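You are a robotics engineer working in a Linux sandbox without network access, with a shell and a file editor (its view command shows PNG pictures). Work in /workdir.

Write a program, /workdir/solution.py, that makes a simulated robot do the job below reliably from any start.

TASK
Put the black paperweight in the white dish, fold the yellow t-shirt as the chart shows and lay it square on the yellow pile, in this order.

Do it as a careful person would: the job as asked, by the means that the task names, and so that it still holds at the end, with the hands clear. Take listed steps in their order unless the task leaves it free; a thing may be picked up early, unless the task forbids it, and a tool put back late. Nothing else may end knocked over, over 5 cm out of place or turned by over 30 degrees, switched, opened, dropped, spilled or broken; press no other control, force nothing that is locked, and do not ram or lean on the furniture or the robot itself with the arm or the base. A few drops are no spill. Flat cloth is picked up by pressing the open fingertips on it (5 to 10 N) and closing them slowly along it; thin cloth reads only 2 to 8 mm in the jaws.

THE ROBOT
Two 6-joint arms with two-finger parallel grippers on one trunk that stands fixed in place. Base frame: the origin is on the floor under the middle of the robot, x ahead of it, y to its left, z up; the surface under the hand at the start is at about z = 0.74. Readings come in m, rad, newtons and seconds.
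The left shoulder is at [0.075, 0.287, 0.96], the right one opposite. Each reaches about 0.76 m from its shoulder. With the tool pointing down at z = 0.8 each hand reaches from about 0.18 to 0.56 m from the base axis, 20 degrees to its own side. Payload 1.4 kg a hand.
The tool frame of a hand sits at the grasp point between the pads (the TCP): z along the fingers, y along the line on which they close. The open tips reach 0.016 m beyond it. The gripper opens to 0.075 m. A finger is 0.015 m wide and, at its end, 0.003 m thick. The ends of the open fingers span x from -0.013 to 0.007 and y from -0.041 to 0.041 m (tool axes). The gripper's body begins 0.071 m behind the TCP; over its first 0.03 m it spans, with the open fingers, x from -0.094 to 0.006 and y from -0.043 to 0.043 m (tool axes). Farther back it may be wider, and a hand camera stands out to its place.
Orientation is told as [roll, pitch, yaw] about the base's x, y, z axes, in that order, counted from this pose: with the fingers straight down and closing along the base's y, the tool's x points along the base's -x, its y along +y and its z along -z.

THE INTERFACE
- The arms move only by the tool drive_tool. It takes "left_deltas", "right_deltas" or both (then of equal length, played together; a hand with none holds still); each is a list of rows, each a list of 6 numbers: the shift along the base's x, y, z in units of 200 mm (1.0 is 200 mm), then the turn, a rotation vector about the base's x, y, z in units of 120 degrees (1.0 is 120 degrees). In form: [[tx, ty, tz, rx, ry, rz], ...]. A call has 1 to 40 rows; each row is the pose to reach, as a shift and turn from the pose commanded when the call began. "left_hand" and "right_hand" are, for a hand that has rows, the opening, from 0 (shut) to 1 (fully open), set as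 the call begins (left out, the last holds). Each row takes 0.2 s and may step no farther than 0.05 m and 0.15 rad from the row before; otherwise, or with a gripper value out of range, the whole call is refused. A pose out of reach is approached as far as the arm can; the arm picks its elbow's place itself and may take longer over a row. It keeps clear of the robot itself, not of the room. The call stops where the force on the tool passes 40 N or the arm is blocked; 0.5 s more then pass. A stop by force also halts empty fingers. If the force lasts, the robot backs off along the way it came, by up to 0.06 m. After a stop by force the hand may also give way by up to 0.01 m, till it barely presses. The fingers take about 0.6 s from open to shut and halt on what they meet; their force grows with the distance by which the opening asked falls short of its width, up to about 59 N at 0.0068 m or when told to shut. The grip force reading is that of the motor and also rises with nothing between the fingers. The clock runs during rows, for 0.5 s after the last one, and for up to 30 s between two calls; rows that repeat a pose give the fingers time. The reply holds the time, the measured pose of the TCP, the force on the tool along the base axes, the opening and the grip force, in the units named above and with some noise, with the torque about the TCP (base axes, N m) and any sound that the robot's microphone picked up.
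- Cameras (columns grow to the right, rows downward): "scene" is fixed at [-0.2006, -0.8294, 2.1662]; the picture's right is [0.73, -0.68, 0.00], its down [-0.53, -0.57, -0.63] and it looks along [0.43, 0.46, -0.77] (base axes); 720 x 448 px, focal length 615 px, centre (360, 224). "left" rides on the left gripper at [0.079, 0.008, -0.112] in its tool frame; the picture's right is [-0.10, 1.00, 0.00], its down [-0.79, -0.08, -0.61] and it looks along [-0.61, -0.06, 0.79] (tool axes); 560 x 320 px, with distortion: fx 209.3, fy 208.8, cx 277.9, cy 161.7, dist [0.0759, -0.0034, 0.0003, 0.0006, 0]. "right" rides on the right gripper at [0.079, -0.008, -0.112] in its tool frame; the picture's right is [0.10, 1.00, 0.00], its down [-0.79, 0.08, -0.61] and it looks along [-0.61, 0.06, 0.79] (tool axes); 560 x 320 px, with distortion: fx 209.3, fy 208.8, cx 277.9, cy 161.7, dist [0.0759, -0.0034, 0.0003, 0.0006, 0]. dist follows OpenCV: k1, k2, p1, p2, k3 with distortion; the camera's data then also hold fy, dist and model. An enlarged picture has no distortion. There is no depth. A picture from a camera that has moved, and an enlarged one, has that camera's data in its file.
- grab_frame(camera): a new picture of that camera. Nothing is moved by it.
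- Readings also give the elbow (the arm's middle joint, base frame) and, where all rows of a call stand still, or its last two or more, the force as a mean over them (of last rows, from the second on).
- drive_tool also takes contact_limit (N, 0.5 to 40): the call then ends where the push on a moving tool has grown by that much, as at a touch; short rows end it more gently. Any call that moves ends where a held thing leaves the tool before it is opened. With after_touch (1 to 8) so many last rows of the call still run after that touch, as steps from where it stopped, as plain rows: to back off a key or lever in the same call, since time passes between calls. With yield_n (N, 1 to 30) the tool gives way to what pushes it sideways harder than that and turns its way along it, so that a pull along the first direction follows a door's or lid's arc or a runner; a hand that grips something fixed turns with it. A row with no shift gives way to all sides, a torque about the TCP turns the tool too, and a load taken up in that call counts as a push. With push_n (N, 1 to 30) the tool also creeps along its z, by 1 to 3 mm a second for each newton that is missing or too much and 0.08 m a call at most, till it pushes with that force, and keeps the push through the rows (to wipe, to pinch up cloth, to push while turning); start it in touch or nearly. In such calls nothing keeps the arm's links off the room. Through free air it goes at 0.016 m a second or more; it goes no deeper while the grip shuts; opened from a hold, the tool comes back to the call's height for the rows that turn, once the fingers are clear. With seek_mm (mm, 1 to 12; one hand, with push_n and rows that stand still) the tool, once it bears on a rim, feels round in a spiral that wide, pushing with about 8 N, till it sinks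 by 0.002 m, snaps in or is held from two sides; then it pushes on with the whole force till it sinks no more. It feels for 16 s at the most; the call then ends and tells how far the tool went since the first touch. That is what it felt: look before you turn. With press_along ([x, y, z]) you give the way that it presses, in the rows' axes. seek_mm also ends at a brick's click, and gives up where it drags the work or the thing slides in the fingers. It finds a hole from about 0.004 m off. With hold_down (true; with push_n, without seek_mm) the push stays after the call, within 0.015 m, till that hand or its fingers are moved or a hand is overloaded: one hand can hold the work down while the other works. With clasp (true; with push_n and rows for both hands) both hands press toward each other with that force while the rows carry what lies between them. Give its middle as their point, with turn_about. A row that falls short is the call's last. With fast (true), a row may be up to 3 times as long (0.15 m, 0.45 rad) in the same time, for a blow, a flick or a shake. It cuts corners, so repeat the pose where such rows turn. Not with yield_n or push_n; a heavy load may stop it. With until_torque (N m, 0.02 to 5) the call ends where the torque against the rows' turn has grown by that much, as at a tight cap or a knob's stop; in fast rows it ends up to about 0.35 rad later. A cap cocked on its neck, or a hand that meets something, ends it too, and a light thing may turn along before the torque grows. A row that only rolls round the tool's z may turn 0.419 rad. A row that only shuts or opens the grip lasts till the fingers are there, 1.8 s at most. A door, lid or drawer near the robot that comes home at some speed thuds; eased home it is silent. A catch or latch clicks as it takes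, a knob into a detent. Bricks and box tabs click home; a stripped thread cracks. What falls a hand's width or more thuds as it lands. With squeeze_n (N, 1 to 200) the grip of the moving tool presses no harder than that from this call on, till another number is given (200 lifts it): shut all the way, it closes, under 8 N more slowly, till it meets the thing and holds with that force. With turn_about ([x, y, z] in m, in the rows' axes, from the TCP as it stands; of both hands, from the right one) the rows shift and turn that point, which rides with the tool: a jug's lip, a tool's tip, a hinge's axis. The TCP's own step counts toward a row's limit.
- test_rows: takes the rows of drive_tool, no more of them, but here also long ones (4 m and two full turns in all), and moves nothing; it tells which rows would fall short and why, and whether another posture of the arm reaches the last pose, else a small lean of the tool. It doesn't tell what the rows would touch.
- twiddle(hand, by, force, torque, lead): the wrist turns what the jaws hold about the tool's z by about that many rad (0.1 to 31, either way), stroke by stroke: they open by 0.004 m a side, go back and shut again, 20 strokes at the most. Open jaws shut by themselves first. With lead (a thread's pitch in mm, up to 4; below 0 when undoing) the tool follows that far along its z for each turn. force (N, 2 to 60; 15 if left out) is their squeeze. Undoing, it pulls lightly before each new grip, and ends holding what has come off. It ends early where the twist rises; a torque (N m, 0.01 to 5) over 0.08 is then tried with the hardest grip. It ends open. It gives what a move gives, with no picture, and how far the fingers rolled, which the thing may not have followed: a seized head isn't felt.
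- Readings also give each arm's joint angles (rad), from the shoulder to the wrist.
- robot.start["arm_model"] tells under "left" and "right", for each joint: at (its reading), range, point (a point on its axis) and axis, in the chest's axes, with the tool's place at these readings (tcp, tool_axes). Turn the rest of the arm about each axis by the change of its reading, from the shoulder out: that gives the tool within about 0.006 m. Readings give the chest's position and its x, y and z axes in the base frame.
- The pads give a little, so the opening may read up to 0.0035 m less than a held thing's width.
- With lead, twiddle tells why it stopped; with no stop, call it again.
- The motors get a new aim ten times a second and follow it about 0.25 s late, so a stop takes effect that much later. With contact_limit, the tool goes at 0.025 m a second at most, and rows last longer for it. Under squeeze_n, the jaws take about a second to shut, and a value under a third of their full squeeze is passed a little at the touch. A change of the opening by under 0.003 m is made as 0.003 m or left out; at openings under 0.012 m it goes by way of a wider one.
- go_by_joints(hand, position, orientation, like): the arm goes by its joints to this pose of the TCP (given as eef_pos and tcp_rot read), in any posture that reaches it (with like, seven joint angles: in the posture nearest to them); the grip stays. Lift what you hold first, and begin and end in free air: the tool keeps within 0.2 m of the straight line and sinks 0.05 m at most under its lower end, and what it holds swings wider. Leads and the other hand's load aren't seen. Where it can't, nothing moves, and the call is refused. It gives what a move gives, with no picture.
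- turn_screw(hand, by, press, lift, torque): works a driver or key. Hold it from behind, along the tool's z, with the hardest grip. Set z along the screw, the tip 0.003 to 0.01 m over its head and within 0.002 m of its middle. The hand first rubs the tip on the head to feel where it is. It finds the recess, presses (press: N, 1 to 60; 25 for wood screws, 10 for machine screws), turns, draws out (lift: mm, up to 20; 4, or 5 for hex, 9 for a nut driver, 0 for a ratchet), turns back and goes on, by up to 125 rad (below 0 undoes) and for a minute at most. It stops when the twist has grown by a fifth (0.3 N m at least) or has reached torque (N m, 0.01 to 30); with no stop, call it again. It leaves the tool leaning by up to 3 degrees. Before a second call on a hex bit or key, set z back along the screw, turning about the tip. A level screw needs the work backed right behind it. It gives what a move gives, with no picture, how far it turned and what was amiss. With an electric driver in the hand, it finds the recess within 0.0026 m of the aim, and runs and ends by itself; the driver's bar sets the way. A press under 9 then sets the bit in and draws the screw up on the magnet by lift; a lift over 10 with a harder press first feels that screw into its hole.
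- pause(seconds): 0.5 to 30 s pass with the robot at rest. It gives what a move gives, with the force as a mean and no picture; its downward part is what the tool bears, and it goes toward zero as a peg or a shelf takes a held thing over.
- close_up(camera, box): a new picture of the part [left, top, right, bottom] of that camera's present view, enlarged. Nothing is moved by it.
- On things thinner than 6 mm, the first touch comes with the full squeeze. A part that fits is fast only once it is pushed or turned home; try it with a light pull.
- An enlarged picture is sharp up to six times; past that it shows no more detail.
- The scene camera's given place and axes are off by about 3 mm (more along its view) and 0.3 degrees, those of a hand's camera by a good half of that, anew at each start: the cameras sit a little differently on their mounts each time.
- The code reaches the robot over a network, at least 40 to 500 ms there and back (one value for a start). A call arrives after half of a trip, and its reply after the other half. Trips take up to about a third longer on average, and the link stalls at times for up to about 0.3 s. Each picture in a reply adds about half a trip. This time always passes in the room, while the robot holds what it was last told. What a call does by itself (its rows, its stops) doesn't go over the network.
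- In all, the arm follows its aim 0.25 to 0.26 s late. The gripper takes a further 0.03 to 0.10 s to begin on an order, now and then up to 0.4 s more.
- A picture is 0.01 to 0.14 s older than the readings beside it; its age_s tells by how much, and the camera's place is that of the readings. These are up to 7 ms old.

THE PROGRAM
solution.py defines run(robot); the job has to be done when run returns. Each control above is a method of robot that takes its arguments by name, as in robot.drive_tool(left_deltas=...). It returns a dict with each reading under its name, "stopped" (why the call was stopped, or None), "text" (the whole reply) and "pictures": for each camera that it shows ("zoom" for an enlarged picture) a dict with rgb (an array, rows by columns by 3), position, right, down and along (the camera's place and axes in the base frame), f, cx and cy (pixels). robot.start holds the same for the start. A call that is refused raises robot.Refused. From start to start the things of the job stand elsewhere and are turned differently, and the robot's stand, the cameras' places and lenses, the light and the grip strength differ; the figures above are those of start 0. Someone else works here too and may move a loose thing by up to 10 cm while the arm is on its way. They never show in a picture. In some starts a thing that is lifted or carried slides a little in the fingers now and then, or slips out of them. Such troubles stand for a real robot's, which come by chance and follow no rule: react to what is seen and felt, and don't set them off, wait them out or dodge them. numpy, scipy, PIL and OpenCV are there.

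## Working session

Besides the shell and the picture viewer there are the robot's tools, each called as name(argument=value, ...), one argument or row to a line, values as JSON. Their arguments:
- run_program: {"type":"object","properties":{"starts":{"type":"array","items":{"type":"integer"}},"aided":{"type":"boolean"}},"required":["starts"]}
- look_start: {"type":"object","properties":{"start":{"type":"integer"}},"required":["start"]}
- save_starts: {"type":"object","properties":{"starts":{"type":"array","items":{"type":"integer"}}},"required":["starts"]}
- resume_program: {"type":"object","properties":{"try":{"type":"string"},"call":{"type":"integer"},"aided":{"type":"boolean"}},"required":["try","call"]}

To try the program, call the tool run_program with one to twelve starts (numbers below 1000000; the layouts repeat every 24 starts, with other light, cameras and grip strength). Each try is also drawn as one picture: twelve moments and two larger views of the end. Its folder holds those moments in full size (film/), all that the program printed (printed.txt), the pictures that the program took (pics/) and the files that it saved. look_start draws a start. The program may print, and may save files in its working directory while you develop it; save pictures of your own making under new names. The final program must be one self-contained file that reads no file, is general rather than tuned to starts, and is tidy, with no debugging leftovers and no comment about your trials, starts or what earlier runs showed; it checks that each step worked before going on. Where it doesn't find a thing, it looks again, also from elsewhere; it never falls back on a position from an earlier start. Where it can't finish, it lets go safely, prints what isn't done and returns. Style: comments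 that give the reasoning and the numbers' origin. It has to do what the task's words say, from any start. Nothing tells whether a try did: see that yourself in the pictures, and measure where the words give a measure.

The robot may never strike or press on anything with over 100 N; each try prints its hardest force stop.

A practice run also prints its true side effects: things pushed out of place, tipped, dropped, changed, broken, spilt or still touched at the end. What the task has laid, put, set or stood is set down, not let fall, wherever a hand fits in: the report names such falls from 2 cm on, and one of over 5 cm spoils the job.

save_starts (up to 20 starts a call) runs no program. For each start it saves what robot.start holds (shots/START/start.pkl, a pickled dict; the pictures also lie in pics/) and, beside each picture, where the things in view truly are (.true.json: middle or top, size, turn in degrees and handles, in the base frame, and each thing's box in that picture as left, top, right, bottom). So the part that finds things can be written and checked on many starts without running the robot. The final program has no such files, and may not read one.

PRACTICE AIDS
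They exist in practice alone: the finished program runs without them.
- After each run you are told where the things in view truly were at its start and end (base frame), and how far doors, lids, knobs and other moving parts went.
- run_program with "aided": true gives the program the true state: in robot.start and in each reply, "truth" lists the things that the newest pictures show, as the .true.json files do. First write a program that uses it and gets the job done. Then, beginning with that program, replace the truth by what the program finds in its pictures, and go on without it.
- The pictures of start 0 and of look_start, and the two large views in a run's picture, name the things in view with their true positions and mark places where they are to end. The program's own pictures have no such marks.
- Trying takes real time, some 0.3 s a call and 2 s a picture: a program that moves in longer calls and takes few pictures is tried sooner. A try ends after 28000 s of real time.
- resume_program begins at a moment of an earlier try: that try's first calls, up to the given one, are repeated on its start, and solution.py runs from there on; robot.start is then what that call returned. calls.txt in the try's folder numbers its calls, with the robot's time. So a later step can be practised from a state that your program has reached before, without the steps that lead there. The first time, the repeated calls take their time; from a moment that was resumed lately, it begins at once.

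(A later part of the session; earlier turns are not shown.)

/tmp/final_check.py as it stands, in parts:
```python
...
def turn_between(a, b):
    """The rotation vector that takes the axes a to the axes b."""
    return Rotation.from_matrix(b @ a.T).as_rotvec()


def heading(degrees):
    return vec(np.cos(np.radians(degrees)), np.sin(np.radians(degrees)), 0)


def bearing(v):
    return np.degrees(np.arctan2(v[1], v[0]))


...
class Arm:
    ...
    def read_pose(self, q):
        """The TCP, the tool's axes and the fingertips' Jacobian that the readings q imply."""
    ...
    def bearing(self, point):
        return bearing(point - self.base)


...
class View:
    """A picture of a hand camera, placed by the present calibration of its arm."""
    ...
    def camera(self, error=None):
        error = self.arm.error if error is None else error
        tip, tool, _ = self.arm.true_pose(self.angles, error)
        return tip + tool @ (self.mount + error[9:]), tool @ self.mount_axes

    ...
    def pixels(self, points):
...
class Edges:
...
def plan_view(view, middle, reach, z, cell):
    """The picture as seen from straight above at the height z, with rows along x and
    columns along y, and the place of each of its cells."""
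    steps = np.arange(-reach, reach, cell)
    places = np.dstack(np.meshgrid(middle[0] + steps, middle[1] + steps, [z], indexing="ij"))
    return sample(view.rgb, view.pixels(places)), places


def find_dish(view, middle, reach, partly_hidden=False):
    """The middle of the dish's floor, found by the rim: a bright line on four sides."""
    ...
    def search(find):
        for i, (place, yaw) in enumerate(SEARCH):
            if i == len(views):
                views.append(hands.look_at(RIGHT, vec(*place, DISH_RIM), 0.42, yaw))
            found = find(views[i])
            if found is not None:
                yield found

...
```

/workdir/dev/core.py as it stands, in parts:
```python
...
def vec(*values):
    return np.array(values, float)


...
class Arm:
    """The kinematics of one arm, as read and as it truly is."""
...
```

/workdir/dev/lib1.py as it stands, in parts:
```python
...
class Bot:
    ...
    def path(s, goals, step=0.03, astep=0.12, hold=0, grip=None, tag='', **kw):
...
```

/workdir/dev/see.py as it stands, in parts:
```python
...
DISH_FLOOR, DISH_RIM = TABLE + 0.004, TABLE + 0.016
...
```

```bash
cd /workdir; ls runs/071_start36 | head -80; head -60 runs/071_start36/log.txt | cut -c1-220; cat dev/lg.sh
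```

```text
002_left.pkl
003_right.pkl
005_left.pkl
006_right.pkl
008_left.pkl
009_right.pkl
011_left.pkl
012_right.pkl
015_right.pkl
017_right.pkl
019_right.pkl
021_right.pkl
033_right.pkl
035_right.pkl
037_right.pkl
039_right.pkl
046_right.pkl
053_right.pkl
055_right.pkl
058_left.pkl
061_left.pkl
069_right.pkl
069_w.png
071_right.pkl
071_w.png
073_right.pkl
073_w.png
075_right.pkl
075_w.png
077_right.pkl
077_w.png
083_left.pkl
085_a.png
085_left.pkl
088_left.pkl
096_right.pkl
096_w.png
098_right.pkl
098_w.png
100_right.pkl
100_w.png
102_right.pkl
102_w.png
104_right.pkl
104_w.png
110_b.png
110_left.pkl
113_left.pkl
114_right.pkl
122_left.pkl
123_right.pkl
125_left.pkl
126_right.pkl
133_left.pkl
133_pk.png
138_left.pkl
138_pk.png
141_right.pkl
159_pile0.png
159_right.pkl
161_pile.png
161_right.pkl
166_pile.png
166_right.pkl
168_pile2.png
168_right.pkl
172_laid.png
cal.json
calls.txt
film
film.png
log.txt
pics
printed.txt
solution.py
shirt [-1.5 -2.1  0.8] [295, 228, 264, 324, 217, 275, 242, 283]
    dish [ 0.632 -0.236  0.744] 0.097
    dish [ 0.636 -0.234  0.744] 0.125
    weight None 0.012
    pile [ 0.404 -0.261] -0.5 0.97
    weight [ 0.386 -0.259  0.782] 0.002
    weight [ 0.389 -0.258  0.782] 0.005
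    T [ 0.385 -0.256  0.794] [ 0.634 -0.233  0.748] [ 0.403 -0.26   0.771]
[25] grip   t=42 w=52 r [ 0.395 -0.258  0.786] e=[-2 -2 -3] 1d F=[ 0 -1  2] o=44.5
   !![27] STOP stopped in row 6 (right hand): the held thing left the tool; the commanded pose is now the measured one
   !![27] stopped in row 6 (right hand): the held thing left the tool; the commanded pose is now the measured one
[27] carry  t=46 w=58 r [ 0.515 -0.244  0.799] e=[0 0 0] 0d F=[-3  0  0] o=24.7
[28] FAR    t=49 w=63 r [ 0.534 -0.242  0.765] e=[19  2 15] 4d F=[ 1 -1  4] o=0.0
[29] FAR    t=51 w=66 r [ 0.531 -0.243  0.759] e=[16  1  9] 3d F=[0 0 3] o=75.1
    T [ 0.464 -0.242  0.794] [ 0.634 -0.233  0.748] [ 0.39  -0.258  0.771]
    dish [ 0.614 -0.238  0.744] 0.074
    weight None 0.012
    pile [ 0.391 -0.262] 6.7 0.92
    weight [ 0.464 -0.243  0.782] 0.0014
    weight [ 0.467 -0.242  0.782] 0.0021
    T [ 0.464 -0.242  0.794] [ 0.634 -0.233  0.748] [ 0.39  -0.258  0.771]
[43] grip   t=74 w=98 r [ 0.472 -0.242  0.786] e=[-2 -1 -3] 1d F=[-1 -1  2] o=44.6
[45] carry  t=78 w=104 r [ 0.618 -0.236  0.79 ] e=[ 0  2 -1] 0d F=[-4  0 -1] o=44.6
    dish [ 0.632 -0.238  0.744] 0.097
[49] put    t=82 w=111 r [ 0.62  -0.236  0.76 ] e=[-6  2  9] 1d F=[-5  0  8] o=44.6
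    T [ 0.613 -0.234  0.762] [ 0.634 -0.233  0.748] [ 0.39  -0.258  0.771]
    dish [ 0.638 -0.234  0.744] 0.111
    weight [ 0.623 -0.235  0.744] 0.0061
    pile [ 0.392 -0.262] 6.4 0.97
    T [ 0.613 -0.234  0.762] [ 0.634 -0.233  0.748] [ 0.39  -0.258  0.771]
MARK pile call 56
MARK shirt call 56
    flat [-1.5   -0.163] 0.1 0.46
    sleeve left 1.0 [ 1. -7.] 0.1
    along 0.05 tilt 40.0
[62] low    t=109 w=146 l [ 0.566 -0.092  0.768] e=[-3  5 -7] 2d F=[-2  2  2] o=30.1
    roll [0.0]
[64] press  t=112 w=169 l [ 0.573 -0.1    0.748] e=[1 1 1] 1d F=[-5  4 11] o=30.1
[66] pinch  t=115 w=208 l [ 0.579 -0.093  0.748] e=[ 0 -4  2] 1d F=[-1 -1  8] o=3.1
[67] over   t=119 w=262 l [0.583 0.153 0.762] e=[ 2 -3  3] 1d F=[0 0 0] o=2.9
    watch right [111. 109. 103. 100.  99.  94.  93.  95.] [160. 161. 160. 160.  nan] 167 hem -3.0
    excess 21.2
[70] more   t=126 w=350 l [0.584 0.156 0.757] e=[-4  1 -2] 2d F=[-3  1  1] o=2.9
    watch right [103. 101. 100. 100.  97.  91.  91.  92.] [160. 160. 159. 160.  nan] 167 hem -3.0
    excess 13.5
[72] more   t=128 w=376 l [0.592 0.155 0.759] e=[ 0 -1 -1] 1d F=[-3  0  1] o=2.9
    watch right [101. 101. 100.  98.  93.  90.  92.  94.] [158. 159. 158. 158.  nan] 167 hem -4.0
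    excess 11.6
[74] more   t=131 w=401 l [0.593 0.157 0.754] e=[-3  1 -5] 2d F=[-2  0  1] o=2.9
    watch right [101. 101. 100.  96.  92.  89.  92.  93.] [158. 158. 157. 158.  nan] 167 hem -4.0
    excess 10.8
[76] more   t=133 w=430 l [0.602 0.151 0.763] e=[ 2 -5  4] 1d F=[-1  0  1] o=2.9
    watch right [91. 90. 89. 89. 88. 88. 91. 94.] [158. 158. 157. 158.  nan] 167 hem -4.0
    excess -0.4
[79] FAR    t=139 w=499 l [0.592 0.176 0.77 ] e=[10 -9 11] 3d F=[ 3 -2  4] o=24.8
    right edge [94. 94. 95. 93. 91. 87. 87. 86.] 0
    sleeve left 0.86 [0.191 0.359] -1.7
    along 0.04 tilt 10.0
[89] low    t=159 w=536 l [0.575 0.37  0.769] e=[ 1  0 -1] 2d F=[-1 -1  1] o=30.2
    roll [0.0]
#!/bin/bash
# usage: lg.sh run 'regex' [starts]
r=$1; p=$2; shift; shift
if [ $# = 0 ]; then ds=$(ls -d /workdir/runs/${r}_start* | sort -V); else ds=$(for s in "$@"; do echo /workdir/runs/${r}_start$s; done); fi
for d in $ds; do echo "== ${d##*start}"; grep -hE "$p|!!|^<run|^[A-Za-z]*Error" $d/log.txt | sed 's/\.\([] ]\)/\1/g; s/  */ /g; s/\[ /[/g; s/nan/-/g; s/, /,/g; s/approached as far as the arm can: //' | cut -c1-170; done
```

```bash
cd /workdir; cat dev/e32.py | head -50; cat dev/final.py; cat dev/build.py
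```

```text
P=dict(opening=0.056,clear=0.016,fs=0.068,tip=14,lag=0.008,taut=0.004,lead=(0.0075,0.0035),shoulder=0.097,
       up=[(0.035,0.03),(0.05,0.1),(0.08,0.18),(0.1,0.255)],
       down=[(-0.12,0.21),(-0.12,0.19),(-0.07,0.178),(-0.01,0.15),(0.035,0.105),(0.06,0.055),(0.068,0.028)],on=0.03,release=0.04,toe=0)
def spin2(hands, package, pile):
    spot = vec(max(0.39,pile.origin[0]+0.01), max(0.02, pile.origin[1] + 0.27), TABLE + 0.005)
    for _ in range(3):
        start, turn = package(0, 0, 0.005), turn_left_to_make(package, pile)
        turn += 7 * np.sign(turn)
        middle = (hands.arm[LEFT].bearing(start) + hands.arm[LEFT].bearing(spot)) / 2
        places = list(np.linspace(start, spot, 4)) + [spot]*3
        path = [hands.leaning(LEFT, place, tool_axes(middle + (0.5 - share) * turn)) for place, share in zip(places, np.linspace(0, 1, 7))]
        wipe(hands, {LEFT: path}, FULL_OPENING, 3)
        package = locate_package(hands, Frame(*spot[:2], pile.yaw + 180))
        if abs(turn_left_to_make(package, pile)) < 12 and np.linalg.norm(package.origin - spot) < 0.03:
            return package
def own2(b,F,tag=''):
    if not b.robot.start.get('truth'): return
    b.call('grab_frame',camera='scene'); t=b.tr['yellow t-shirt']; o=np.array(t['own_corners'][:2]+[t['neck']])
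    c=(b.where(LEFT).tip+b.where(RIGHT).tip)/2; L=np.c_[F.local(o)-F.local(c),o[:,2]-TABLE]; k=(F.local(np.array(t['corners']))-F.local(c))
    b.say('OWN',tag,round((c[2]-TABLE)*1e3),(L*1e3).round().astype(int).tolist(),'K',(k*1e3).round().astype(int).tolist(),'top',round((t['top_z']-TABLE)*1e3),'mid',((F.local(t['centre'])-F.local(c))*1e3).round(),round((t['centre'][2]-TABLE)*1e3))
def turn2(b,F,Q):
    global FOLD_LEAD
    FOLD_LEAD=vec(*P['lead']); opening=P['opening']
    E=Frame(*F(P['shoulder'],0)[:2],(F.yaw%360)-180)
    grips={h:touching(b.level(h,E(opening/2-P['clear'],side*P['fs'],0.003),E.yaw+FOLD_GRIP[h][0],FOLD_GRIP[h][1])) for h,side in SIDE.items()}
    b.travel({h:raised(g,0.08) for h,g in grips.items()},opening=opening); own2(b,E,'before')
    ok=pinch(b,grips,E.u,opening,P['tip'],P['lag']); own2(b,E,'pinched')
    if P.get('pics'): b.tips(LEFT,'tl'); b.tips(RIGHT,'tr')
    spread={h:E.local(b.where(h).tip)[1]+side*P['taut'] for h,side in SIDE.items()}
    def poses(frame,way,plumb,dz=0): return [fold_poses(b,frame,u,h+dz,spread,(plumb-u if frame is E else u-plumb,h),P['toe']) for u,h in way]
    carry_cloth(b,[fold_poses(b,E,u,h,spread,(min(0,u-P['up'][-1][0]),h),P['toe']) for u,h in P['up']],speed=0.12,rest=1,tag='carry'); own2(b,E,'up')
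    if P.get('pics'): b.zoom(E(0.1,0,0.15))
    D=P['down']; over,*down,op=poses(Q,D+[(D[-1][0]+P['on'],D[-1][1]+P.get('dz',0))],D[0][0],OVER_PILE)
    carry_cloth(b,[over],speed=0.15,rest=1,tag='carry'); own2(b,Q,'over')
    carry_cloth(b,down,speed=0.1,rest=1,tag='carry'); own2(b,Q,'down')
    if P.get('pics'): b.zoom(Q(0,0,0.06))
    b.move(op,speed=0.06,opening=P['release']); b.shift(SIDE,0.06*UP,speed=0.15)
    b.verdict('laid'); b.side_cam(Q); b.mark('laid',Q); b.snap('laid',half=0.15); b.park(LEFT); overhang(b,Q)
def main(robot):
    P.update(VAR); b=Dbg(robot); Q=Frame(*CAL['pile'])
    if 'spun2' in CAL and not VAR.get('spin'): F=Frame(*CAL['spun2'])
    else:
        F=spin2(b,Frame(*CAL['pack']),Q); b.park(LEFT); Q=locate_pile(b,Q); b.mark('pile',Q); b.mark('spun2',F)
    turn2(b,F,Q)
"""Builds the tidy solution.py."""
import re,ast,sys
s=open('/workdir/dev/head.txt').read()+''.join(open(f'/workdir/dev/{n}.py').read() for n in 'core see job1 job2 job3 job4 job5'.split())
out=[]
for l in s.split('\n'):
    if l.rstrip().endswith('#D'): continue
    if l.rstrip().endswith('#T'):
        l,n=re.subn(r", tag='\w+'(\*\(share==1\))?",'',l); assert n==1,l
        l=l.rstrip()[:-2].rstrip()
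    out.append(l)
s='\n'.join(out)
assert 'dbg' not in s and 'tag=' not in s
t=ast.parse(s)
names={n.id for n in ast.walk(t) if isinstance(n,ast.Name) and isinstance(n.ctx,ast.Load)}|{n.attr for n in ast.walk(t) if isinstance(n,ast.Attribute) and isinstance(n.ctx,ast.Load)}
for n in ast.walk(t):
    if isinstance(n,(ast.FunctionDef,ast.ClassDef)) and n.name not in names and not n.name.startswith('__'): print('unused def',n.name)
    if isinstance(n,ast.Name) and isinstance(n.ctx,ast.Store) and n.id not in names and n.id!='_': print('unused name',n.id)
    if isinstance(n,ast.alias) and (n.asname or n.name) not in names: print('unused import',n.name)
    if isinstance(n,ast.Attribute) and isinstance(n.ctx,ast.Store) and n.attr not in names: print('unused attr',n.attr)
    if isinstance(n,ast.FunctionDef):
        loads={m.id for m in ast.walk(n) if isinstance(m,ast.Name) and isinstance(m.ctx,ast.Load)}
        for m in ast.walk(n):
            if isinstance(m,ast.Name) and isinstance(m.ctx,ast.Store) and m.id not in loads and m.id!='_': print('unused local',n.name,m.id)
        for a in n.args.args:
            if a.arg not in loads and a.arg!='self': print('unused arg',n.name,a.arg)
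for i,l in enumerate(out):
    if len(l)>125: print('long',i+1,len(l),l.strip()[:60])
open(sys.argv[1] if len(sys.argv)>1 else '/workdir/solution.py','w').write(s); print(len(out),'lines')
import sys,glob,pickle,os,json
K={}
for d in glob.glob('/workdir/shots/*/start.pkl'):
    st=pickle.load(open(d,'rb')); K[int(d.split('/')[-2])]=list(st['left_eef_pos'])+list(st['right_eef_pos'])
names=[a for a in sys.argv[1:] if not a.startswith('@')]; cal=[a[1:] for a in sys.argv[1:] if a.startswith('@')]
C=dict(json.load(open(f'/workdir/runs/{cal[0]}/cal.json')),start=int(cal[0].split('start')[1])) if cal else None
s=''.join(open(f'/workdir/dev/{n}.py').read() for n in names).replace('__KEYS__',repr(K)).replace('__CAL__',repr(C))
if 'def main(' in s: s+='''
def run(robot):
    try: main(robot)
    except Exception:
        import traceback; open('log.txt','a').write('CRASH '+traceback.format_exc())
'''
compile(s,'solution.py','exec'); open('/workdir/solution.py','w').write(s)
```

```bash
cd /workdir/dev; cat > ld.py <<'EOF'
import pickle,glob,sys,numpy as np,cv2
G={}
def dbg(*a):
    if G.get('verbose'): print('   ',*a)
G['dbg']=dbg
exec(''.join(open(f'/workdir/dev/{n}.py').read() for n in 'core see job1 job2 job3 job4'.split()),G)
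globals().update({k:v for k,v in G.items() if not k.startswith('__')})
def load(p):
    d=pickle.load(open(p,'rb')); a=Arm(d['h'],d['model'],np.array([0,0,0.96])); a.error=np.array(d['error'])
    return View(d['pic'],a,d['q'],d['tcp'],d['tool']),d['truth']
EOF
cat > /tmp/d1.py <<'EOF'
import sys; sys.path.insert(0,'/workdir/dev')
from ld import *
G['verbose']=1
ims=[]
for n in (17,33,46,53):
    v,t=load(f'/workdir/runs/071_start36/{n:03d}_right.pkl')
    near=vec(0.636,-0.234,0.744)
    print(n, v.camera()[0].round(3), t['white dish'])
    find_dish(v,near,0.13)
    im,pl=plan_view(v,near,0.12,DISH_RIM,0.001)
    white=np.log(im.min(2)+5)
    ims.append(np.clip(im,0,255).astype(np.uint8)[::-1,::-1])
cv2.imwrite('/tmp/d36.png',cv2.resize(np.hstack(ims),None,fx=1.5,fy=1.5)[...,::-1])
EOF
python3 /tmp/d1.py
```

```text
17 [ 0.474 -0.263  0.942] {'name': 'white dish', 'centre': [0.634, -0.233, 0.748], 'size': [0.1, 0.09, 0.016], 'yaw': -73.0, 'tilt': 0, 'foot_top_z': [0.74, 0.756]}
    dish [ 0.636 -0.234  0.744] 0.125
33 [ 0.482 -0.261  0.937] {'name': 'white dish', 'centre': [0.634, -0.233, 0.748], 'size': [0.1, 0.09, 0.016], 'yaw': -73.0, 'tilt': 0, 'foot_top_z': [0.74, 0.756]}
    dish [ 0.614 -0.238  0.744] 0.073
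46 [ 0.489 -0.259  0.871] {'name': 'white dish', 'centre': [0.634, -0.233, 0.748], 'size': [0.1, 0.09, 0.016], 'yaw': -73.0, 'tilt': 0, 'foot_top_z': [0.74, 0.756]}
    dish [ 0.632 -0.238  0.744] 0.097
53 [ 0.465 -0.262  0.943] {'name': 'white dish', 'centre': [0.634, -0.233, 0.748], 'size': [0.1, 0.09, 0.016], 'yaw': -73.0, 'tilt': 0, 'foot_top_z': [0.74, 0.756]}
    dish [ 0.638 -0.234  0.744] 0.11
```

View /tmp/d36.png

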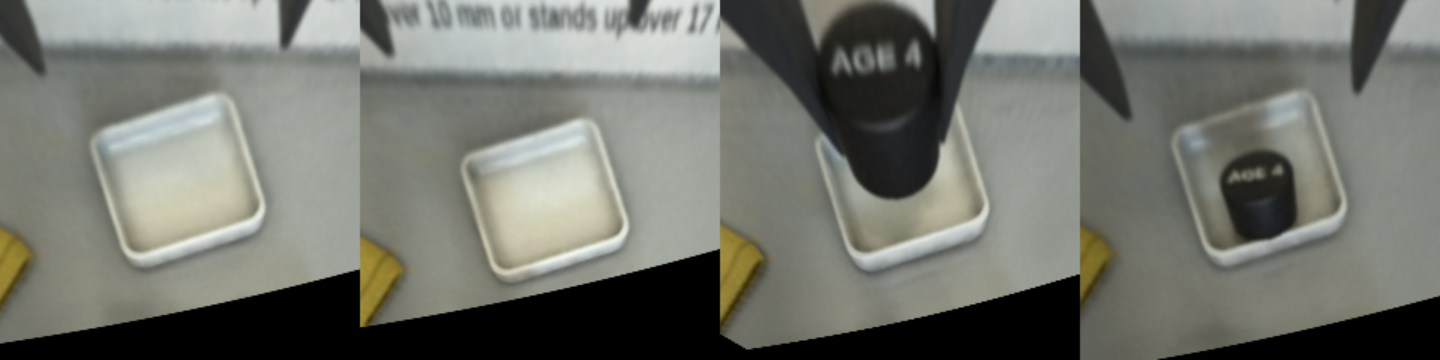

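```bash
cd /workdir; cat > /tmp/d2.py <<'EOF'
import sys; sys.path.insert(0,'/workdir/dev')
from ld import *
for n in (15,17,19,21,33,35,37,39,46,53):
    p=f'/workdir/runs/071_start36/{n:03d}_right.pkl'
    d=pickle.load(open(p,'rb')); v,t=load(p)
    tcp,tool,_=v.arm.read_pose(d['q'])
    print(n,np.round(d['q'],3),'age',d['pic'].get('age_s'),np.round((tcp-d['tcp'])*1e3,1),np.degrees(turn_between(tool,d['tool'])).round(1), np.round(v.mount*1e3,1), np.degrees(np.arccos(-d['tool'][2,2])).round())
print(v.arm.limits.T, v.arm.error.round(3))
EOF
python3 /tmp/d2.py; sed -n 26,36p runs/071_start36/calls.txt | cut -c1-300
```

```text
15 [ 0.033  0.134  1.452  1.438  1.592 -1.529] age 0.041 [-0.2  0.1  0.4] [-0.   0.1 -0.1] [  82.2   -8.4 -128.6] 7.0
17 [0.117 1.035 0.735 1.056 1.599 0.019] age 0.033 [-0.3 -0.2  0. ] [ 0.1 -0.1  0.1] [  81.1   -7.6 -128.5] 18.0
19 [0.122 0.534 1.314 1.358 1.599 0.023] age 0.04 [ 0.1 -0.2  0.2] [-0. -0.  0.] [  81.1   -7.9 -128.5] 4.0
21 [0.134 0.065 2.272 0.394 1.604 0.026] age 0.037 [ 0.6 -0.  -0. ] [0.  0.1 0. ] [  81.2   -7.8 -127.9] 24.0
33 [0.122 1.08  0.66  1.063 1.592 0.017] age 0.054 [ 0.  -0.2  0.1] [ 0.1  0.  -0. ] [  81.7   -8.  -127.9] 19.0
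35 [ 0.047  0.14   1.44   1.447  1.604 -1.517] age 0.022 [-0.1  0.3 -0. ] [-0.1 -0.  -0. ] [  82.    -8.4 -128.4] 7.0
37 [0.126 0.485 1.4   1.326 1.593 0.026] age 0.04 [0.1 0.  0.3] [-0.   0.1 -0. ] [  81.3   -7.7 -128.4] 4.0
39 [0.145 0.382 1.859 0.534 1.592 0.026] age 0.037 [ 0.1 -0.3 -0.1] [0.1 0.1 0. ] [  81.6   -8.  -127.7] 21.0
46 [0.124 1.107 0.862 0.799 1.597 0.014] age 0.032 [ 0.1 -0.5 -0.3] [ 0.1  0.  -0. ] [  81.9   -7.9 -127.9] 21.0
53 [0.122 1.028 0.757 1.089 1.595 0.017] age 0.041 [ 0.3 -0.4 -0.3] [0.  0.  0.1] [  81.3   -7.7 -128.3] 15.0
[[-2.58309 -1.53589  0.03491 -1.53589  0.03491 -2.05949]
 [ 3.01942  2.05949  3.05433  1.53589  3.10669  2.05949]] [-0.005  0.004 -0.016 -0.054 -0.024 -0.014  0.     0.003 -0.001  0.002
 -0.     0.   ]
26 43.3 s drive_tool
27 45.7 s drive_tool
28 48.9 s drive_tool
29 50.6 s drive_tool
30 51.9 s drive_tool
31 53.1 s drive_tool
32 55.0 s drive_tool
33 55.2 s grab_frame
34 60.3 s drive_tool
35 60.5 s grab_frame
36 65.3 s drive_tool
```

```bash
cd /workdir; nproc; cat > /tmp/d3.py <<'EOF'
import sys; sys.path.insert(0,'/workdir/dev')
from ld import *
from multiprocessing import Pool
def f(p):
    d=pickle.load(open(p,'rb'))
    if 'white dish' not in d['truth'] or not np.any(d['error']): return
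    try: v,t=load(p)
    except Exception: return
    c=np.array(t['white dish']['centre']); cam=v.camera()[0]
    if np.linalg.norm(cam-c)>0.3: return
    px=v.pixels(c)
    if not(60<px[0]<500 and 40<px[1]<290): return
    s=find_dish(v,c,0.06)
    if s is None: return
    h=heading(v.arm.bearing(c))
    return p[14:],d['q'].round(2),round(float((s-c)@h*1e3),1),round(float((s-c)@heading(v.arm.bearing(c)+90)*1e3),1),round(float(np.linalg.norm(cam-c)),2)
ps=[p for p in sorted(glob.glob('/workdir/runs/0[4-7]*_start*/0[1-5]?_right.pkl')) if int(p.split('/')[-1][:3])>12]
print(len(ps))
with Pool(4) as P: R=[r for r in P.map(f,ps) if r]
R.sort(key=lambda r:r[1][2])
for r in R[:45]: print(*r)
e=np.array([r[2] for r in R]); print(len(R),e.mean(),e.std()); 
for r in R[45:]:
    if abs(r[2])>7: print('big',*r)
EOF
timeout 500 python3 /tmp/d3.py
```

```text
2
1145
049_start4/017_right.pkl [-0.04  1.08  0.59  1.34  1.62 -0.02] 4.4 -5.7 0.25
054_start76/017_right.pkl [-0.04  1.07  0.6   1.33  1.62 -0.02] 4.1 -1.7 0.24
071_start40/035_right.pkl [-0.07  1.11  0.61  1.4   1.54 -0.04] 4.3 -5.8 0.24
044_start4/017_right.pkl [-0.04  1.07  0.62  1.33  1.62 -0.01] 4.3 -3.7 0.25
049_start3/017_right.pkl [0.2  1.09 0.62 1.12 1.55 0.01] 0.7 -6.3 0.25
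051_start3/017_right.pkl [0.2  1.09 0.62 1.12 1.55 0.01] -0.8 -3.9 0.25
054_start75/035_right.pkl [0.2  1.09 0.62 1.11 1.55 0.01] -0.8 -3.9 0.25
050_start4/017_right.pkl [-0.04  1.07  0.63  1.33  1.62 -0.01] 6.2 -3.6 0.25
054_start76/035_right.pkl [-0.04  1.07  0.63  1.32  1.62 -0.01] 8.1 -1.5 0.24
060_start99/017_right.pkl [0.2  1.09 0.63 1.12 1.55 0.02] -3.2 -5.5 0.25
043_start3/017_right.pkl [0.2  1.08 0.64 1.12 1.56 0.02] -1.3 -5.9 0.25
060_start98/017_right.pkl [ 0.23  1.05  0.64  1.35  1.6  -0.01] -1.9 0.5 0.25
052_start29/046_right.pkl [0.18 1.2  0.65 0.8  1.55 0.  ] -3.2 4.7 0.19
052_start32/028_right.pkl [ 0.05  1.19  0.65  0.9   1.56 -0.04] 0.0 0.0 0.19
053_start56/017_right.pkl [ 0.04  1.07  0.66  1.08  1.56 -0.04] -2.2 -3.9 0.25
054_start75/017_right.pkl [0.2  1.07 0.66 1.1  1.56 0.02] -2.8 -3.5 0.25
060_start104/017_right.pkl [ 0.04  1.07  0.66  1.09  1.56 -0.04] -0.2 -4.0 0.25
071_start36/033_right.pkl [0.12 1.08 0.66 1.06 1.59 0.02] -20.6 -3.6 0.24
044_start2/017_right.pkl [ 0.22  1.04  0.67  1.34  1.59 -0.02] -0.5 -1.9 0.25
051_start4/017_right.pkl [-0.04  1.05  0.67  1.31  1.62 -0.01] 6.4 -5.6 0.25
052_start32/017_right.pkl [ 0.04  1.07  0.67  1.08  1.56 -0.04] -2.1 -1.9 0.25
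053_start52/028_right.pkl [-0.04  1.14  0.67  1.18  1.62 -0.02] 0.3 -4.0 0.2
043_start8/028_right.pkl [ 0.05  1.18  0.68  0.88  1.57 -0.04] -2.0 0.1 0.19
052_start27/028_right.pkl [0.2  1.16 0.68 0.88 1.55 0.01] -4.7 -3.1 0.19
071_start38/017_right.pkl [ 0.03  1.04  0.68  1.37  1.57 -0.  ] -0.2 -4.0 0.25
043_start5/028_right.pkl [ 0.18  1.18  0.69  0.77  1.55 -0.  ] -5.1 5.1 0.19
051_start2/017_right.pkl [ 0.22  1.03  0.69  1.34  1.59 -0.02] -1.9 0.5 0.25
053_start52/017_right.pkl [-0.04  1.04  0.69  1.29  1.62 -0.01] 2.3 -3.9 0.25
071_start37/017_right.pkl [0.03 1.06 0.69 1.01 1.55 0.02] -8.1 -1.7 0.26
071_start37/035_right.pkl [0.03 1.06 0.69 1.   1.55 0.02] -6.2 -5.7 0.25
071_start47/035_right.pkl [-0.07  1.03  0.69  1.25  1.57 -0.01] 2.3 -5.9 0.25
042_start0/017_right.pkl [ 0.02  1.05  0.7   1.07  1.59 -0.03] -2.1 -8.0 0.25
049_start5/028_right.pkl [ 0.18  1.18  0.7   0.77  1.55 -0.  ] -5.1 5.1 0.19
049_start8/028_right.pkl [ 0.05  1.17  0.7   0.88  1.56 -0.04] 0.0 0.0 0.19
050_start5/028_right.pkl [ 0.18  1.18  0.7   0.75  1.56 -0.  ] -1.2 4.3 0.18
051_start0/035_right.pkl [ 0.02  1.05  0.7   1.07  1.59 -0.03] -0.1 -4.0 0.25
051_start5/028_right.pkl [ 0.18  1.18  0.7   0.76  1.55 -0.01] -7.1 5.4 0.19
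052_start27/017_right.pkl [0.2  1.05 0.7  1.08 1.55 0.02] -4.7 -3.1 0.25
053_start48/035_right.pkl [ 0.02  1.04  0.7   1.08  1.59 -0.03] -2.1 -8.0 0.26
053_start51/028_right.pkl [0.2  1.16 0.7  0.87 1.55 0.02] -0.8 -3.9 0.19
053_start53/028_right.pkl [ 0.18  1.18  0.7   0.77  1.56 -0.  ] -1.2 4.3 0.18
053_start56/028_right.pkl [ 0.05  1.17  0.7   0.87  1.57 -0.03] -2.1 -1.9 0.19
053_start59/035_right.pkl [0.1  1.03 0.7  1.31 1.54 0.02] 0.0 0.0 0.25
054_start72/035_right.pkl [ 0.02  1.05  0.7   1.08  1.59 -0.02] -2.1 -6.0 0.25
060_start101/028_right.pkl [ 0.18  1.2   0.7   0.74  1.55 -0.01] -7.9 1.5 0.18
357 -1.5960784313725491 5.754568154893181
big 054_start76/028_right.pkl [-0.04  1.14  0.73  1.13  1.62 -0.02] -9.5 -8.6 0.18
big 042_start5/026_right.pkl [ 0.18  1.14  0.76  0.73  1.55 -0.01] -7.5 3.5 0.19
big 042_start5/017_right.pkl [ 0.17  1.01  0.8   0.91  1.55 -0.01] -7.5 3.5 0.25
big 050_start6/028_right.pkl [ 0.13  1.09  0.8   0.95  1.57 -0.02] -24.9 -4.7 0.2
big 051_start5/017_right.pkl [ 0.17  1.01  0.8   0.91  1.55 -0.01] -7.5 3.5 0.25
big 052_start30/028_right.pkl [ 0.14  1.08  0.82  0.93  1.57 -0.03] -18.6 -3.5 0.19
big 044_start1/028_right.pkl [0.22 1.04 0.88 1.1  1.57 0.05] -27.6 -4.0 0.2
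big 043_start1/037_right.pkl [0.23 0.92 0.9  1.15 1.57 0.05] -10.0 -8.0 0.24
big 051_start10/035_right.pkl [-0.07  0.92  0.91  0.93  1.54 -0.02] 7.6 6.5 0.24
big 052_start34/028_right.pkl [-0.08  1.04  0.91  0.8   1.53 -0.02] -11.9 -2.7 0.19
big 050_start10/028_right.pkl [-0.07  1.03  0.92  0.8   1.54 -0.02] -11.9 -2.7 0.19
big 053_start58/028_right.pkl [-0.07  1.04  0.92  0.8   1.54 -0.01] -13.7 -4.8 0.19
big 051_start10/028_right.pkl [-0.07  1.03  0.93  0.79  1.54 -0.02] -15.7 -4.9 0.19
big 053_start59/028_right.pkl [0.09 1.02 0.93 1.09 1.54 0.02] -28.1 1.0 0.2
big 042_start10/026_right.pkl [-0.07  1.03  0.94  0.79  1.53 -0.02] -13.9 -2.8 0.19
big 044_start10/028_right.pkl [-0.08  1.02  0.94  0.79  1.53 -0.02] -13.9 -2.8 0.19
big 052_start35/028_right.pkl [0.1  1.02 0.94 1.08 1.54 0.02] -24.1 0.6 0.2
big 042_start9/030_right.pkl [-0.03  1.01  0.96  1.02  1.54  0.  ] -26.0 -0.4 0.2
big 049_start10/028_right.pkl [-0.07  1.01  0.96  0.77  1.54 -0.02] -15.9 -3.0 0.19
big 042_start9/026_right.pkl [-0.04  1.    0.97  1.01  1.54  0.  ] -26.0 -0.4 0.2
big 043_start9/028_right.pkl [-0.04  0.99  0.99  1.    1.54  0.01] -30.0 -0.5 0.2
big 044_start9/028_right.pkl [-0.04  0.99  0.99  1.    1.54  0.  ] -28.0 -0.5 0.2
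big 049_start9/028_right.pkl [-0.03  0.98  1.    1.    1.54  0.  ] -28.0 1.5 0.2
big 050_start9/028_right.pkl [-0.03  0.98  1.    1.    1.54  0.  ] -28.0 1.5 0.2
```

```bash
cd /workdir; cat > /tmp/d4.py <<'EOF'
import glob,re,numpy as np
out=[]
for p in sorted(glob.glob('/workdir/runs/0[4-7]*_start*/log.txt')):
    L=open(p).read().split('\n')
    for i,l in enumerate(L):
        if '] put ' in l:
            e=re.search(r'e=\[(.*?)\]',l)[1].split()
            d=w=T=None
            for m in L[i+1:i+5]:
                nums=[float(x) for x in re.findall(r'-?\d+\.\d*',m)]
                if m.strip().startswith('T ') and T is None and len(nums)>=6: T=np.array(nums[:3])-np.array(nums[3:6]); 
                if m.strip().startswith('dish') and d is None and len(nums)>3: d=np.array(nums[:2])
                if m.strip().startswith('weight') and w is None and len(nums)>3: w=np.array(nums[:2])
            if d is not None and w is not None: out.append((round(np.linalg.norm(w-d)*1e3,1),p[14:-8],e,((w-d)*1e3).round(),None if T is None else (T*1e3).round()))
out.sort(key=lambda r:-r[0])
for r in out[:16]: print(*r)
print(len(out),np.median([r[0] for r in out]))
print(sorted(int(r[2][2]) for r in out)[-10:])
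print(np.mean([r[4] for r in out if r[4] is not None],0),np.std([r[4] for r in out if r[4] is not None],0),np.mean([r[3] for r in out],0))
EOF
python3 /tmp/d4.py; grep -h -A4 'carry' runs/0[5-7]*_start*/log.txt | grep -B1 '^    dish' | grep dish | awk '{print $NF}' | sort -n | tr '\n' ' '
```

```text
20.0 043_start9 ['-2', '1', '8'] [-20.   1.] [-24.   0.  15.]
17.5 043_start1 ['-1', '1', '10'] [-17.   4.] [-27.  -7.  16.]
15.0 071_start36 ['-6', '2', '9'] [-15.  -1.] [-21.  -1.  14.]
14.3 049_start7 ['1', '2', '13'] [-14.   3.] [-11.   2.   8.]
14.3 071_start44 ['-5', '0', '-6'] [-14.  -3.] [-9. -3.  8.]
12.2 053_start49 ['-5', '-1', '-4'] [-12.  -2.] [-9.  0.  8.]
12.0 049_start10 ['-8', '3', '-2'] [-12.   1.] [-11.   0.   8.]
12.0 050_start11 ['-6', '-2', '-4'] [-12.   1.] [-9. -2.  8.]
10.8 060_start105 ['-5', '-1', '-4'] [-10.  -4.] [-9. -5.  8.]
10.4 044_start1 ['-6', '-1', '0'] [-10.  -3.] [-7. -2.  8.]
10.4 053_start57 ['-5', '0', '-2'] [-10.  -3.] [-9. -3.  8.]
10.2 042_start2 ['-6', '0', '-4'] [-10.   2.] [-7.  0.  8.]
10.2 052_start30 ['-5', '-2', '-2'] [-10.   2.] [-9.  0.  8.]
10.0 052_start31 ['-4', '2', '-4'] [-10.   1.] [-7.  1.  8.]
9.5 053_start50 ['-7', '-3', '-2'] [-9.  3.] [-8.  1.  8.]
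9.2 050_start2 ['-6', '-2', '-3'] [-9. -2.] [-7. -1.  8.]
115 4.2
[3, 3, 3, 4, 8, 9, 10, 13, 13, 15]
[-5.53043478 -1.14782609  8.1826087 ] [4.03532605 1.7704997  1.12352403] [-4.14782609 -0.22608696]
0.051 0.052 0.053 0.055 0.056 0.057 0.058 0.058 0.058 0.059 0.06 0.06 0.061 0.062 0.066 0.067 0.067 0.067 0.068 0.068 0.069 0.069 0.069 0.07 0.07 0.071 0.071 0.072 0.072 0.072 0.072 0.072 0.073 0.073 0.074 0.074 0.074 0.074 0.074 0.074 0.074 0.075 0.075 0.075 0.075 0.076 0.076 0.076 0.076 0.076 0.076 0.077 0.077 0.077 0.078 0.078 0.079 0.079 0.079 0.079 0.08 0.08 0.08 0.08 0.081 0.081 0.081 0.081 0.081 0.082 0.083 0.084 0.084 0.084 0.084 0.085 0.085 0.087 0.089 0.09 0.09 0.09 0.091 0.092 0.092 0.093 0.093 0.094 0.094 0.095 0.095 0.096 0.096 0.096 0.097 0.097 0.098 0.099 0.1 0.1 0.101 0.101 0.101 0.102 0.102 0.103 0.103 0.103 0.104 0.104 0.104 0.104 0.104 0.104 0.104 0.105 0.105 0.106 0.107 0.108 0.109 0.109 0.109 0.109 0.109 0.11 0.11 0.11 0.111 0.111 0.111 0.111 0.112 0.112 0.112 0.113 0.113 0.113 0.114 0.114 0.114 0.115 0.115 0.115 0.115 0.116 0.116 0.116 0.117 0.117 0.118 0.118 0.12 0.12 0.121 0.122 0.122 0.122 0.122 0.123 0.123 0.124 0.125 0.125 0.125 0.127 
```

```bash
cd /workdir; cat > /tmp/d5.py <<'EOF'
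import glob,re,numpy as np
out=[]
for p in sorted(glob.glob('/workdir/runs/0[5-7]*_start*/log.txt')):
    L=open(p).read().split('\n'); T=None; dish=None; prev=None
    for i,l in enumerate(L):
        nums=[float(x) for x in re.findall(r'-?\d+\.\d*',l)]
        if l.strip().startswith('T ') and len(nums)>=6: T=np.array(nums[3:5])
        if l.strip().startswith('dish') and len(nums)>3:
            if 'carry' in L[i-1] and T is not None:
                if nums[3]>0.075: out.append((round(np.linalg.norm(np.array(nums[:2])-T)*1e3,1),p[14:-8],((np.array(nums[:2])-T)*1e3).round(),nums[3],'before',((prev-T)*1e3).round()))
            else: prev=np.array(nums[:2])
out.sort(key=lambda r:-r[0])
for r in out[:14]: print(*r)
print(len(out),np.median([r[0] for r in out]))
EOF
python3 /tmp/d5.py
```

```text
19.9 052_start30 [-19.  -6.] 0.08 before [-1.  0.]
15.8 053_start58 [-15.  -5.] 0.076 before [ 3. -1.]
8.6 071_start37 [-7. -5.] 0.081 before [-7. -3.]
8.5 054_start77 [-8.  3.] 0.077 before [-2.  1.]
8.1 060_start101 [-8.  1.] 0.084 before [-6. -1.]
7.3 053_start48 [-2. -7.] 0.083 before [-2. -9.]
7.1 071_start40 [ 1. -7.] 0.085 before [ 1. -9.]
6.7 060_start100 [ 6. -3.] 0.081 before [ 4. -5.]
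6.4 052_start28 [ 4. -5.] 0.077 before [ 4. -5.]
5.4 050_start0 [-2. -5.] 0.076 before [-2. -7.]
5.4 052_start31 [ 2. -5.] 0.076 before [ 2. -3.]
5.4 054_start79 [-2. -5.] 0.078 before [ 0. -5.]
5.4 060_start96 [-2. -5.] 0.079 before [-2. -7.]
5.4 071_start36 [-2. -5.] 0.097 before [-20.  -5.]
41 3.2
```

```bash
cd /workdir; for s in 36 37 38 39 40 41 42 43 44 45 46 47; do python3 - <<EOF
import json,numpy as np
c=json.load(open('/workdir/runs/071_start$s/cal.json')); p=c['pile']; print($s,np.round(p,3),'drift',round(1e3*np.clip((np.array(p[:2])-(0.35,-0.28))@(0.05,-0.12),-.01,.01),1))
EOF
grep -h 'VERDICT\|!!' runs/071_start$s/log.txt | sed 's/  */ /g; s/, /,/g' | cut -c1-170 | grep -v 'VERDICT end\|VERDICT nudged'; done
```

```text
36 [ 0.393 -0.261  8.133] drift -0.1
 !![27] STOP stopped in row 6 (right hand): the held thing left the tool; the commanded pose is now the measured one
 !![27] stopped in row 6 (right hand): the held thing left the tool; the commanded pose is now the measured one
VERDICT laid corners [[-109,-82],[94,-86],[94,93],[-105,90]] neck [101. 5.] own [[83,74],[66,-59],[40,35],[26,-43]] top 32
VERDICT tucked corners [[-109,-82],[94,-87],[96,84],[-104,91]] neck [102. 4.] own [[85,71],[66,-59],[40,35],[26,-43]] top 36
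37 [ 0.409 -0.261  6.039] drift 0.6
VERDICT laid corners [[-102,-82],[107,-76],[89,106],[-115,85]] neck [103. 16.] own [[68,88],[55,-50],[35,49],[18,-20]] top 37
VERDICT tucked corners [[-102,-82],[107,-77],[91,100],[-114,86]] neck [103. 13.] own [[73,76],[55,-50],[36,46],[18,-21]] top 37
VERDICT tucked corners [[-102,-82],[106,-78],[90,100],[-113,86]] neck [103. 13.] own [[75,72],[55,-50],[36,46],[18,-21]] top 38
38 [ 0.316 -0.359  8.868] drift 7.8
 !![132] STOP stopped in row 3 (left hand): the arm was blocked (arm near the robot's body); the commanded pose is now the measured one
VERDICT laid corners [[-107,-84],[92,-115],[95,91],[-105,65]] neck [106. -16.] own [[83,80],[51,-69],[41,31],[63,-39]] top 36
VERDICT tucked corners [[-103,-88],[94,-112],[96,93],[-107,67]] neck [107. -14.] own [[82,80],[54,-64],[42,32],[64,-37]] top 44
VERDICT tucked corners [[-103,-88],[105,-97],[96,93],[-107,67]] neck [107. -14.] own [[82,80],[53,-65],[42,32],[64,-37]] top 43
39 [ 0.416 -0.288 -2.313] drift 4.2
VERDICT laid corners [[-100,-85],[101,-90],[76,118],[-106,86]] neck [106. -2.] own [[83,105],[75,-64],[33,51],[37,30]] top 34
VERDICT tucked corners [[-101,-86],[101,-90],[95,95],[-107,85]] neck [106. -4.] own [[83,99],[75,-65],[33,50],[36,29]] top 34
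VERDICT tucked corners [[-98,-87],[109,-79],[94,96],[-106,85]] neck [105. -2.] own [[83,100],[78,-55],[34,51],[37,30]] top 37
40 [ 0.306 -0.323  5.496] drift 3.0
 !![135] STOP stopped in row 2 (left hand): the arm was blocked (arm near the robot's body); the commanded pose is now the measured one
VERDICT laid corners [[-114,-86],[81,-96],[77,91],[-119,72]] neck [86. -7.] own [[63,47],[64,-51],[10,54],[16,-55]] top 39
41 [ 0.315 -0.291  2.083] drift -0.5
 !![77] right hand out of reach,approached as far as the arm can: row 17 (row 17: the arm would meet the other arm; short by 0.01 m and 0.052 rad)
VERDICT laid corners [[-105,-84],[94,-91],[97,92],[-117,76]] neck [101. -10.] own [[64,34],[42,-39],[15,56],[38,-24]] top 41
42 [ 0.356 -0.292 -6.018] drift 1.7
VERDICT laid corners [[-102,-77],[86,-113],[111,76],[-107,82]] neck [107. -25.] own [[62,62],[68,-62],[47,40],[53,-23]] top 39
VERDICT tucked corners [[-101,-77],[99,-96],[111,79],[-107,83]] neck [108. -21.] own [[62,62],[68,-60],[47,41],[55,-21]] top 40
43 [ 0.3   -0.258  0.548] drift -5.2
VERDICT laid corners [[-105,-86],[100,-87],[90,94],[-108,84]] neck [103. -5.] own [[76,47],[53,-48],[20,60],[34,-51]] top 35
44 [ 0.324 -0.388  2.637] drift 10.0
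VERDICT laid corners [[-114,-78],[92,-100],[100,88],[-100,77]] neck [103. -1.] own [[85,44],[66,-71],[43,49],[51,-61]] top 33
VERDICT tucked corners [[-114,-78],[100,-88],[100,89],[-100,77]] neck [103. 0.] own [[85,44],[67,-66],[43,50],[51,-59]] top 33
VERDICT tucked corners [[-114,-78],[100,-88],[100,89],[-100,77]] neck [103. 0.] own [[85,45],[68,-65],[43,50],[51,-59]] top 34
45 [ 0.408 -0.255  0.607] drift -0.2
VERDICT laid corners [[-104,-82],[100,-81],[100,91],[-108,92]] neck [103. 1.] own [[88,71],[63,-57],[27,61],[38,-23]] top 35
46 [ 0.311 -0.272  6.278] drift -2.9
 !![75] right hand out of reach,approached as far as the arm can: row 17 (row 17: the arm would meet the other arm; short by 0.01 m and 0.052 rad)
VERDICT laid corners [[-109,-81],[90,-88],[84,85],[-113,85]] neck [90. -6.] own [[56,45],[78,-39],[11,67],[19,-57]] top 32
47 [ 0.365 -0.346  4.328] drift 8.7
VERDICT laid corners [[-113,-75],[89,-85],[83,105],[-109,85]] neck [96. 6.] own [[82,60],[67,-54],[31,61],[47,-28]] top 32
VERDICT tucked corners [[-113,-76],[92,-86],[90,97],[-109,85]] neck [100. 6.] own [[82,54],[68,-54],[32,60],[50,-30]] top 34
```

```bash
cd /workdir; for s in 38 40 43 44 46 41; do echo == $s; grep -A9 'MARK spun' runs/071_start$s/log.txt >/dev/null; grep -h -B5 'VERDICT laid' runs/071_start$s/log.txt | grep -v 'OWN\|VERDICT' | cut -c1-200; done; grep -h "near the robot's body" runs/0*/log.txt -l | tr '\n' ' '; cat runs/071_start38/printed.txt
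```

```text
== 38
[128] carry  t=241 w=1568 l [ 0.426 -0.277  0.994] e=[-1 -1 -5] 1d F=[-2  3  0] o=5.6 | r [ 0.448 -0.405  0.986] e=[ 1  0 -9] 3d F=[0 3 0] o=6.0
[130] carry  t=249 w=1681 l [ 0.22  -0.317  0.822] e=[10 -7 11] 3d F=[-2  4  1] o=5.2 | r [ 0.248 -0.438  0.809] e=[ 4 -2 -1] 1d F=[-1  1  0] o=5.9
   !![132] STOP stopped in row 3 (left hand): the arm was blocked (arm near the robot's body); the commanded pose is now the measured one
== 40
[131] carry  t=252 w=1500 l [ 0.423 -0.247  0.996] e=[-3 -2 -3] 1d F=[-3  6 -3] o=6.5 | r [ 0.434 -0.374  0.986] e=[-4  0 -9] 2d F=[-2  2 -2] o=6.5
[133] carry  t=257 w=1603 l [ 0.215 -0.275  0.822] e=[ 8 -9 12] 3d F=[-2  5  1] o=6.1 | r [ 0.237 -0.393  0.808] e=[ 3  0 -2] 1d F=[-1  1  1] o=6.1
   !![135] STOP stopped in row 2 (left hand): the arm was blocked (arm near the robot's body); the commanded pose is now the measured one
== 43
[130] carry  t=263 w=1699 l [ 0.432 -0.194  0.996] e=[-3 -3 -3] 1d F=[-4  4 -2] o=6.2 | r [ 0.434 -0.32   0.988] e=[-2 -1 -7] 2d F=[-1  1 -2] o=6.2
[132] carry  t=269 w=1771 l [ 0.221 -0.198  0.815] e=[ 6 -4  4] 2d F=[0 4 2] o=6.2 | r [ 0.227 -0.319  0.808] e=[-3  3 -1] 1d F=[ 0 -1  0] o=6.2
== 44
    twist 10 0 -19.70390023142185
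[126] carry  t=262 w=1471 l [ 0.44  -0.319  0.99 ] e=[ 0 -2 -9] 1d F=[-2  5 -1] o=5.3 | r [ 0.445 -0.447  0.987] e=[-1 -2 -8] 1d F=[0 0 0] o=5.9
[128] carry  t=269 w=1590 l [ 0.23  -0.332  0.821] e=[ 9 -5 10] 3d F=[-2  6  0] o=4.8 | r [ 0.242 -0.454  0.809] e=[1 1 0] 1d F=[ 0 -1  1] o=5.9
== 46
[131] carry  t=254 w=1669 l [ 0.433 -0.195  0.996] e=[-2 -2 -3] 1d F=[-5  4 -2] o=6.3 | r [ 0.445 -0.319  0.99 ] e=[-5  1 -5] 2d F=[-2  2 -1] o=5.9
[133] carry  t=260 w=1739 l [ 0.225 -0.219  0.813] e=[ 8 -2  3] 2d F=[0 5 1] o=6.3 | r [ 0.24  -0.338  0.809] e=[-5  5  0] 2d F=[-1  0  2] o=5.9
== 41
[142] carry  t=272 w=1655 l [ 0.441 -0.221  0.999] e=[-2 -1  0] 1d F=[-5  6 -3] o=7.2 | r [ 0.445 -0.348  0.989] e=[-3  2 -6] 2d F=[-2  2 -2] o=6.1
[144] carry  t=277 w=1726 l [ 0.231 -0.23   0.815] e=[ 7 -1  5] 2d F=[-2  4  1] o=7.0 | r [ 0.243 -0.354  0.808] e=[ 1  3 -1] 1d F=[1 0 1] o=6.1
runs/049_start2/log.txt runs/050_start2/log.txt runs/071_start38/log.txt runs/071_start40/log.txt The paperweight is in the dish, and the shirt lies folded on the pile.
```

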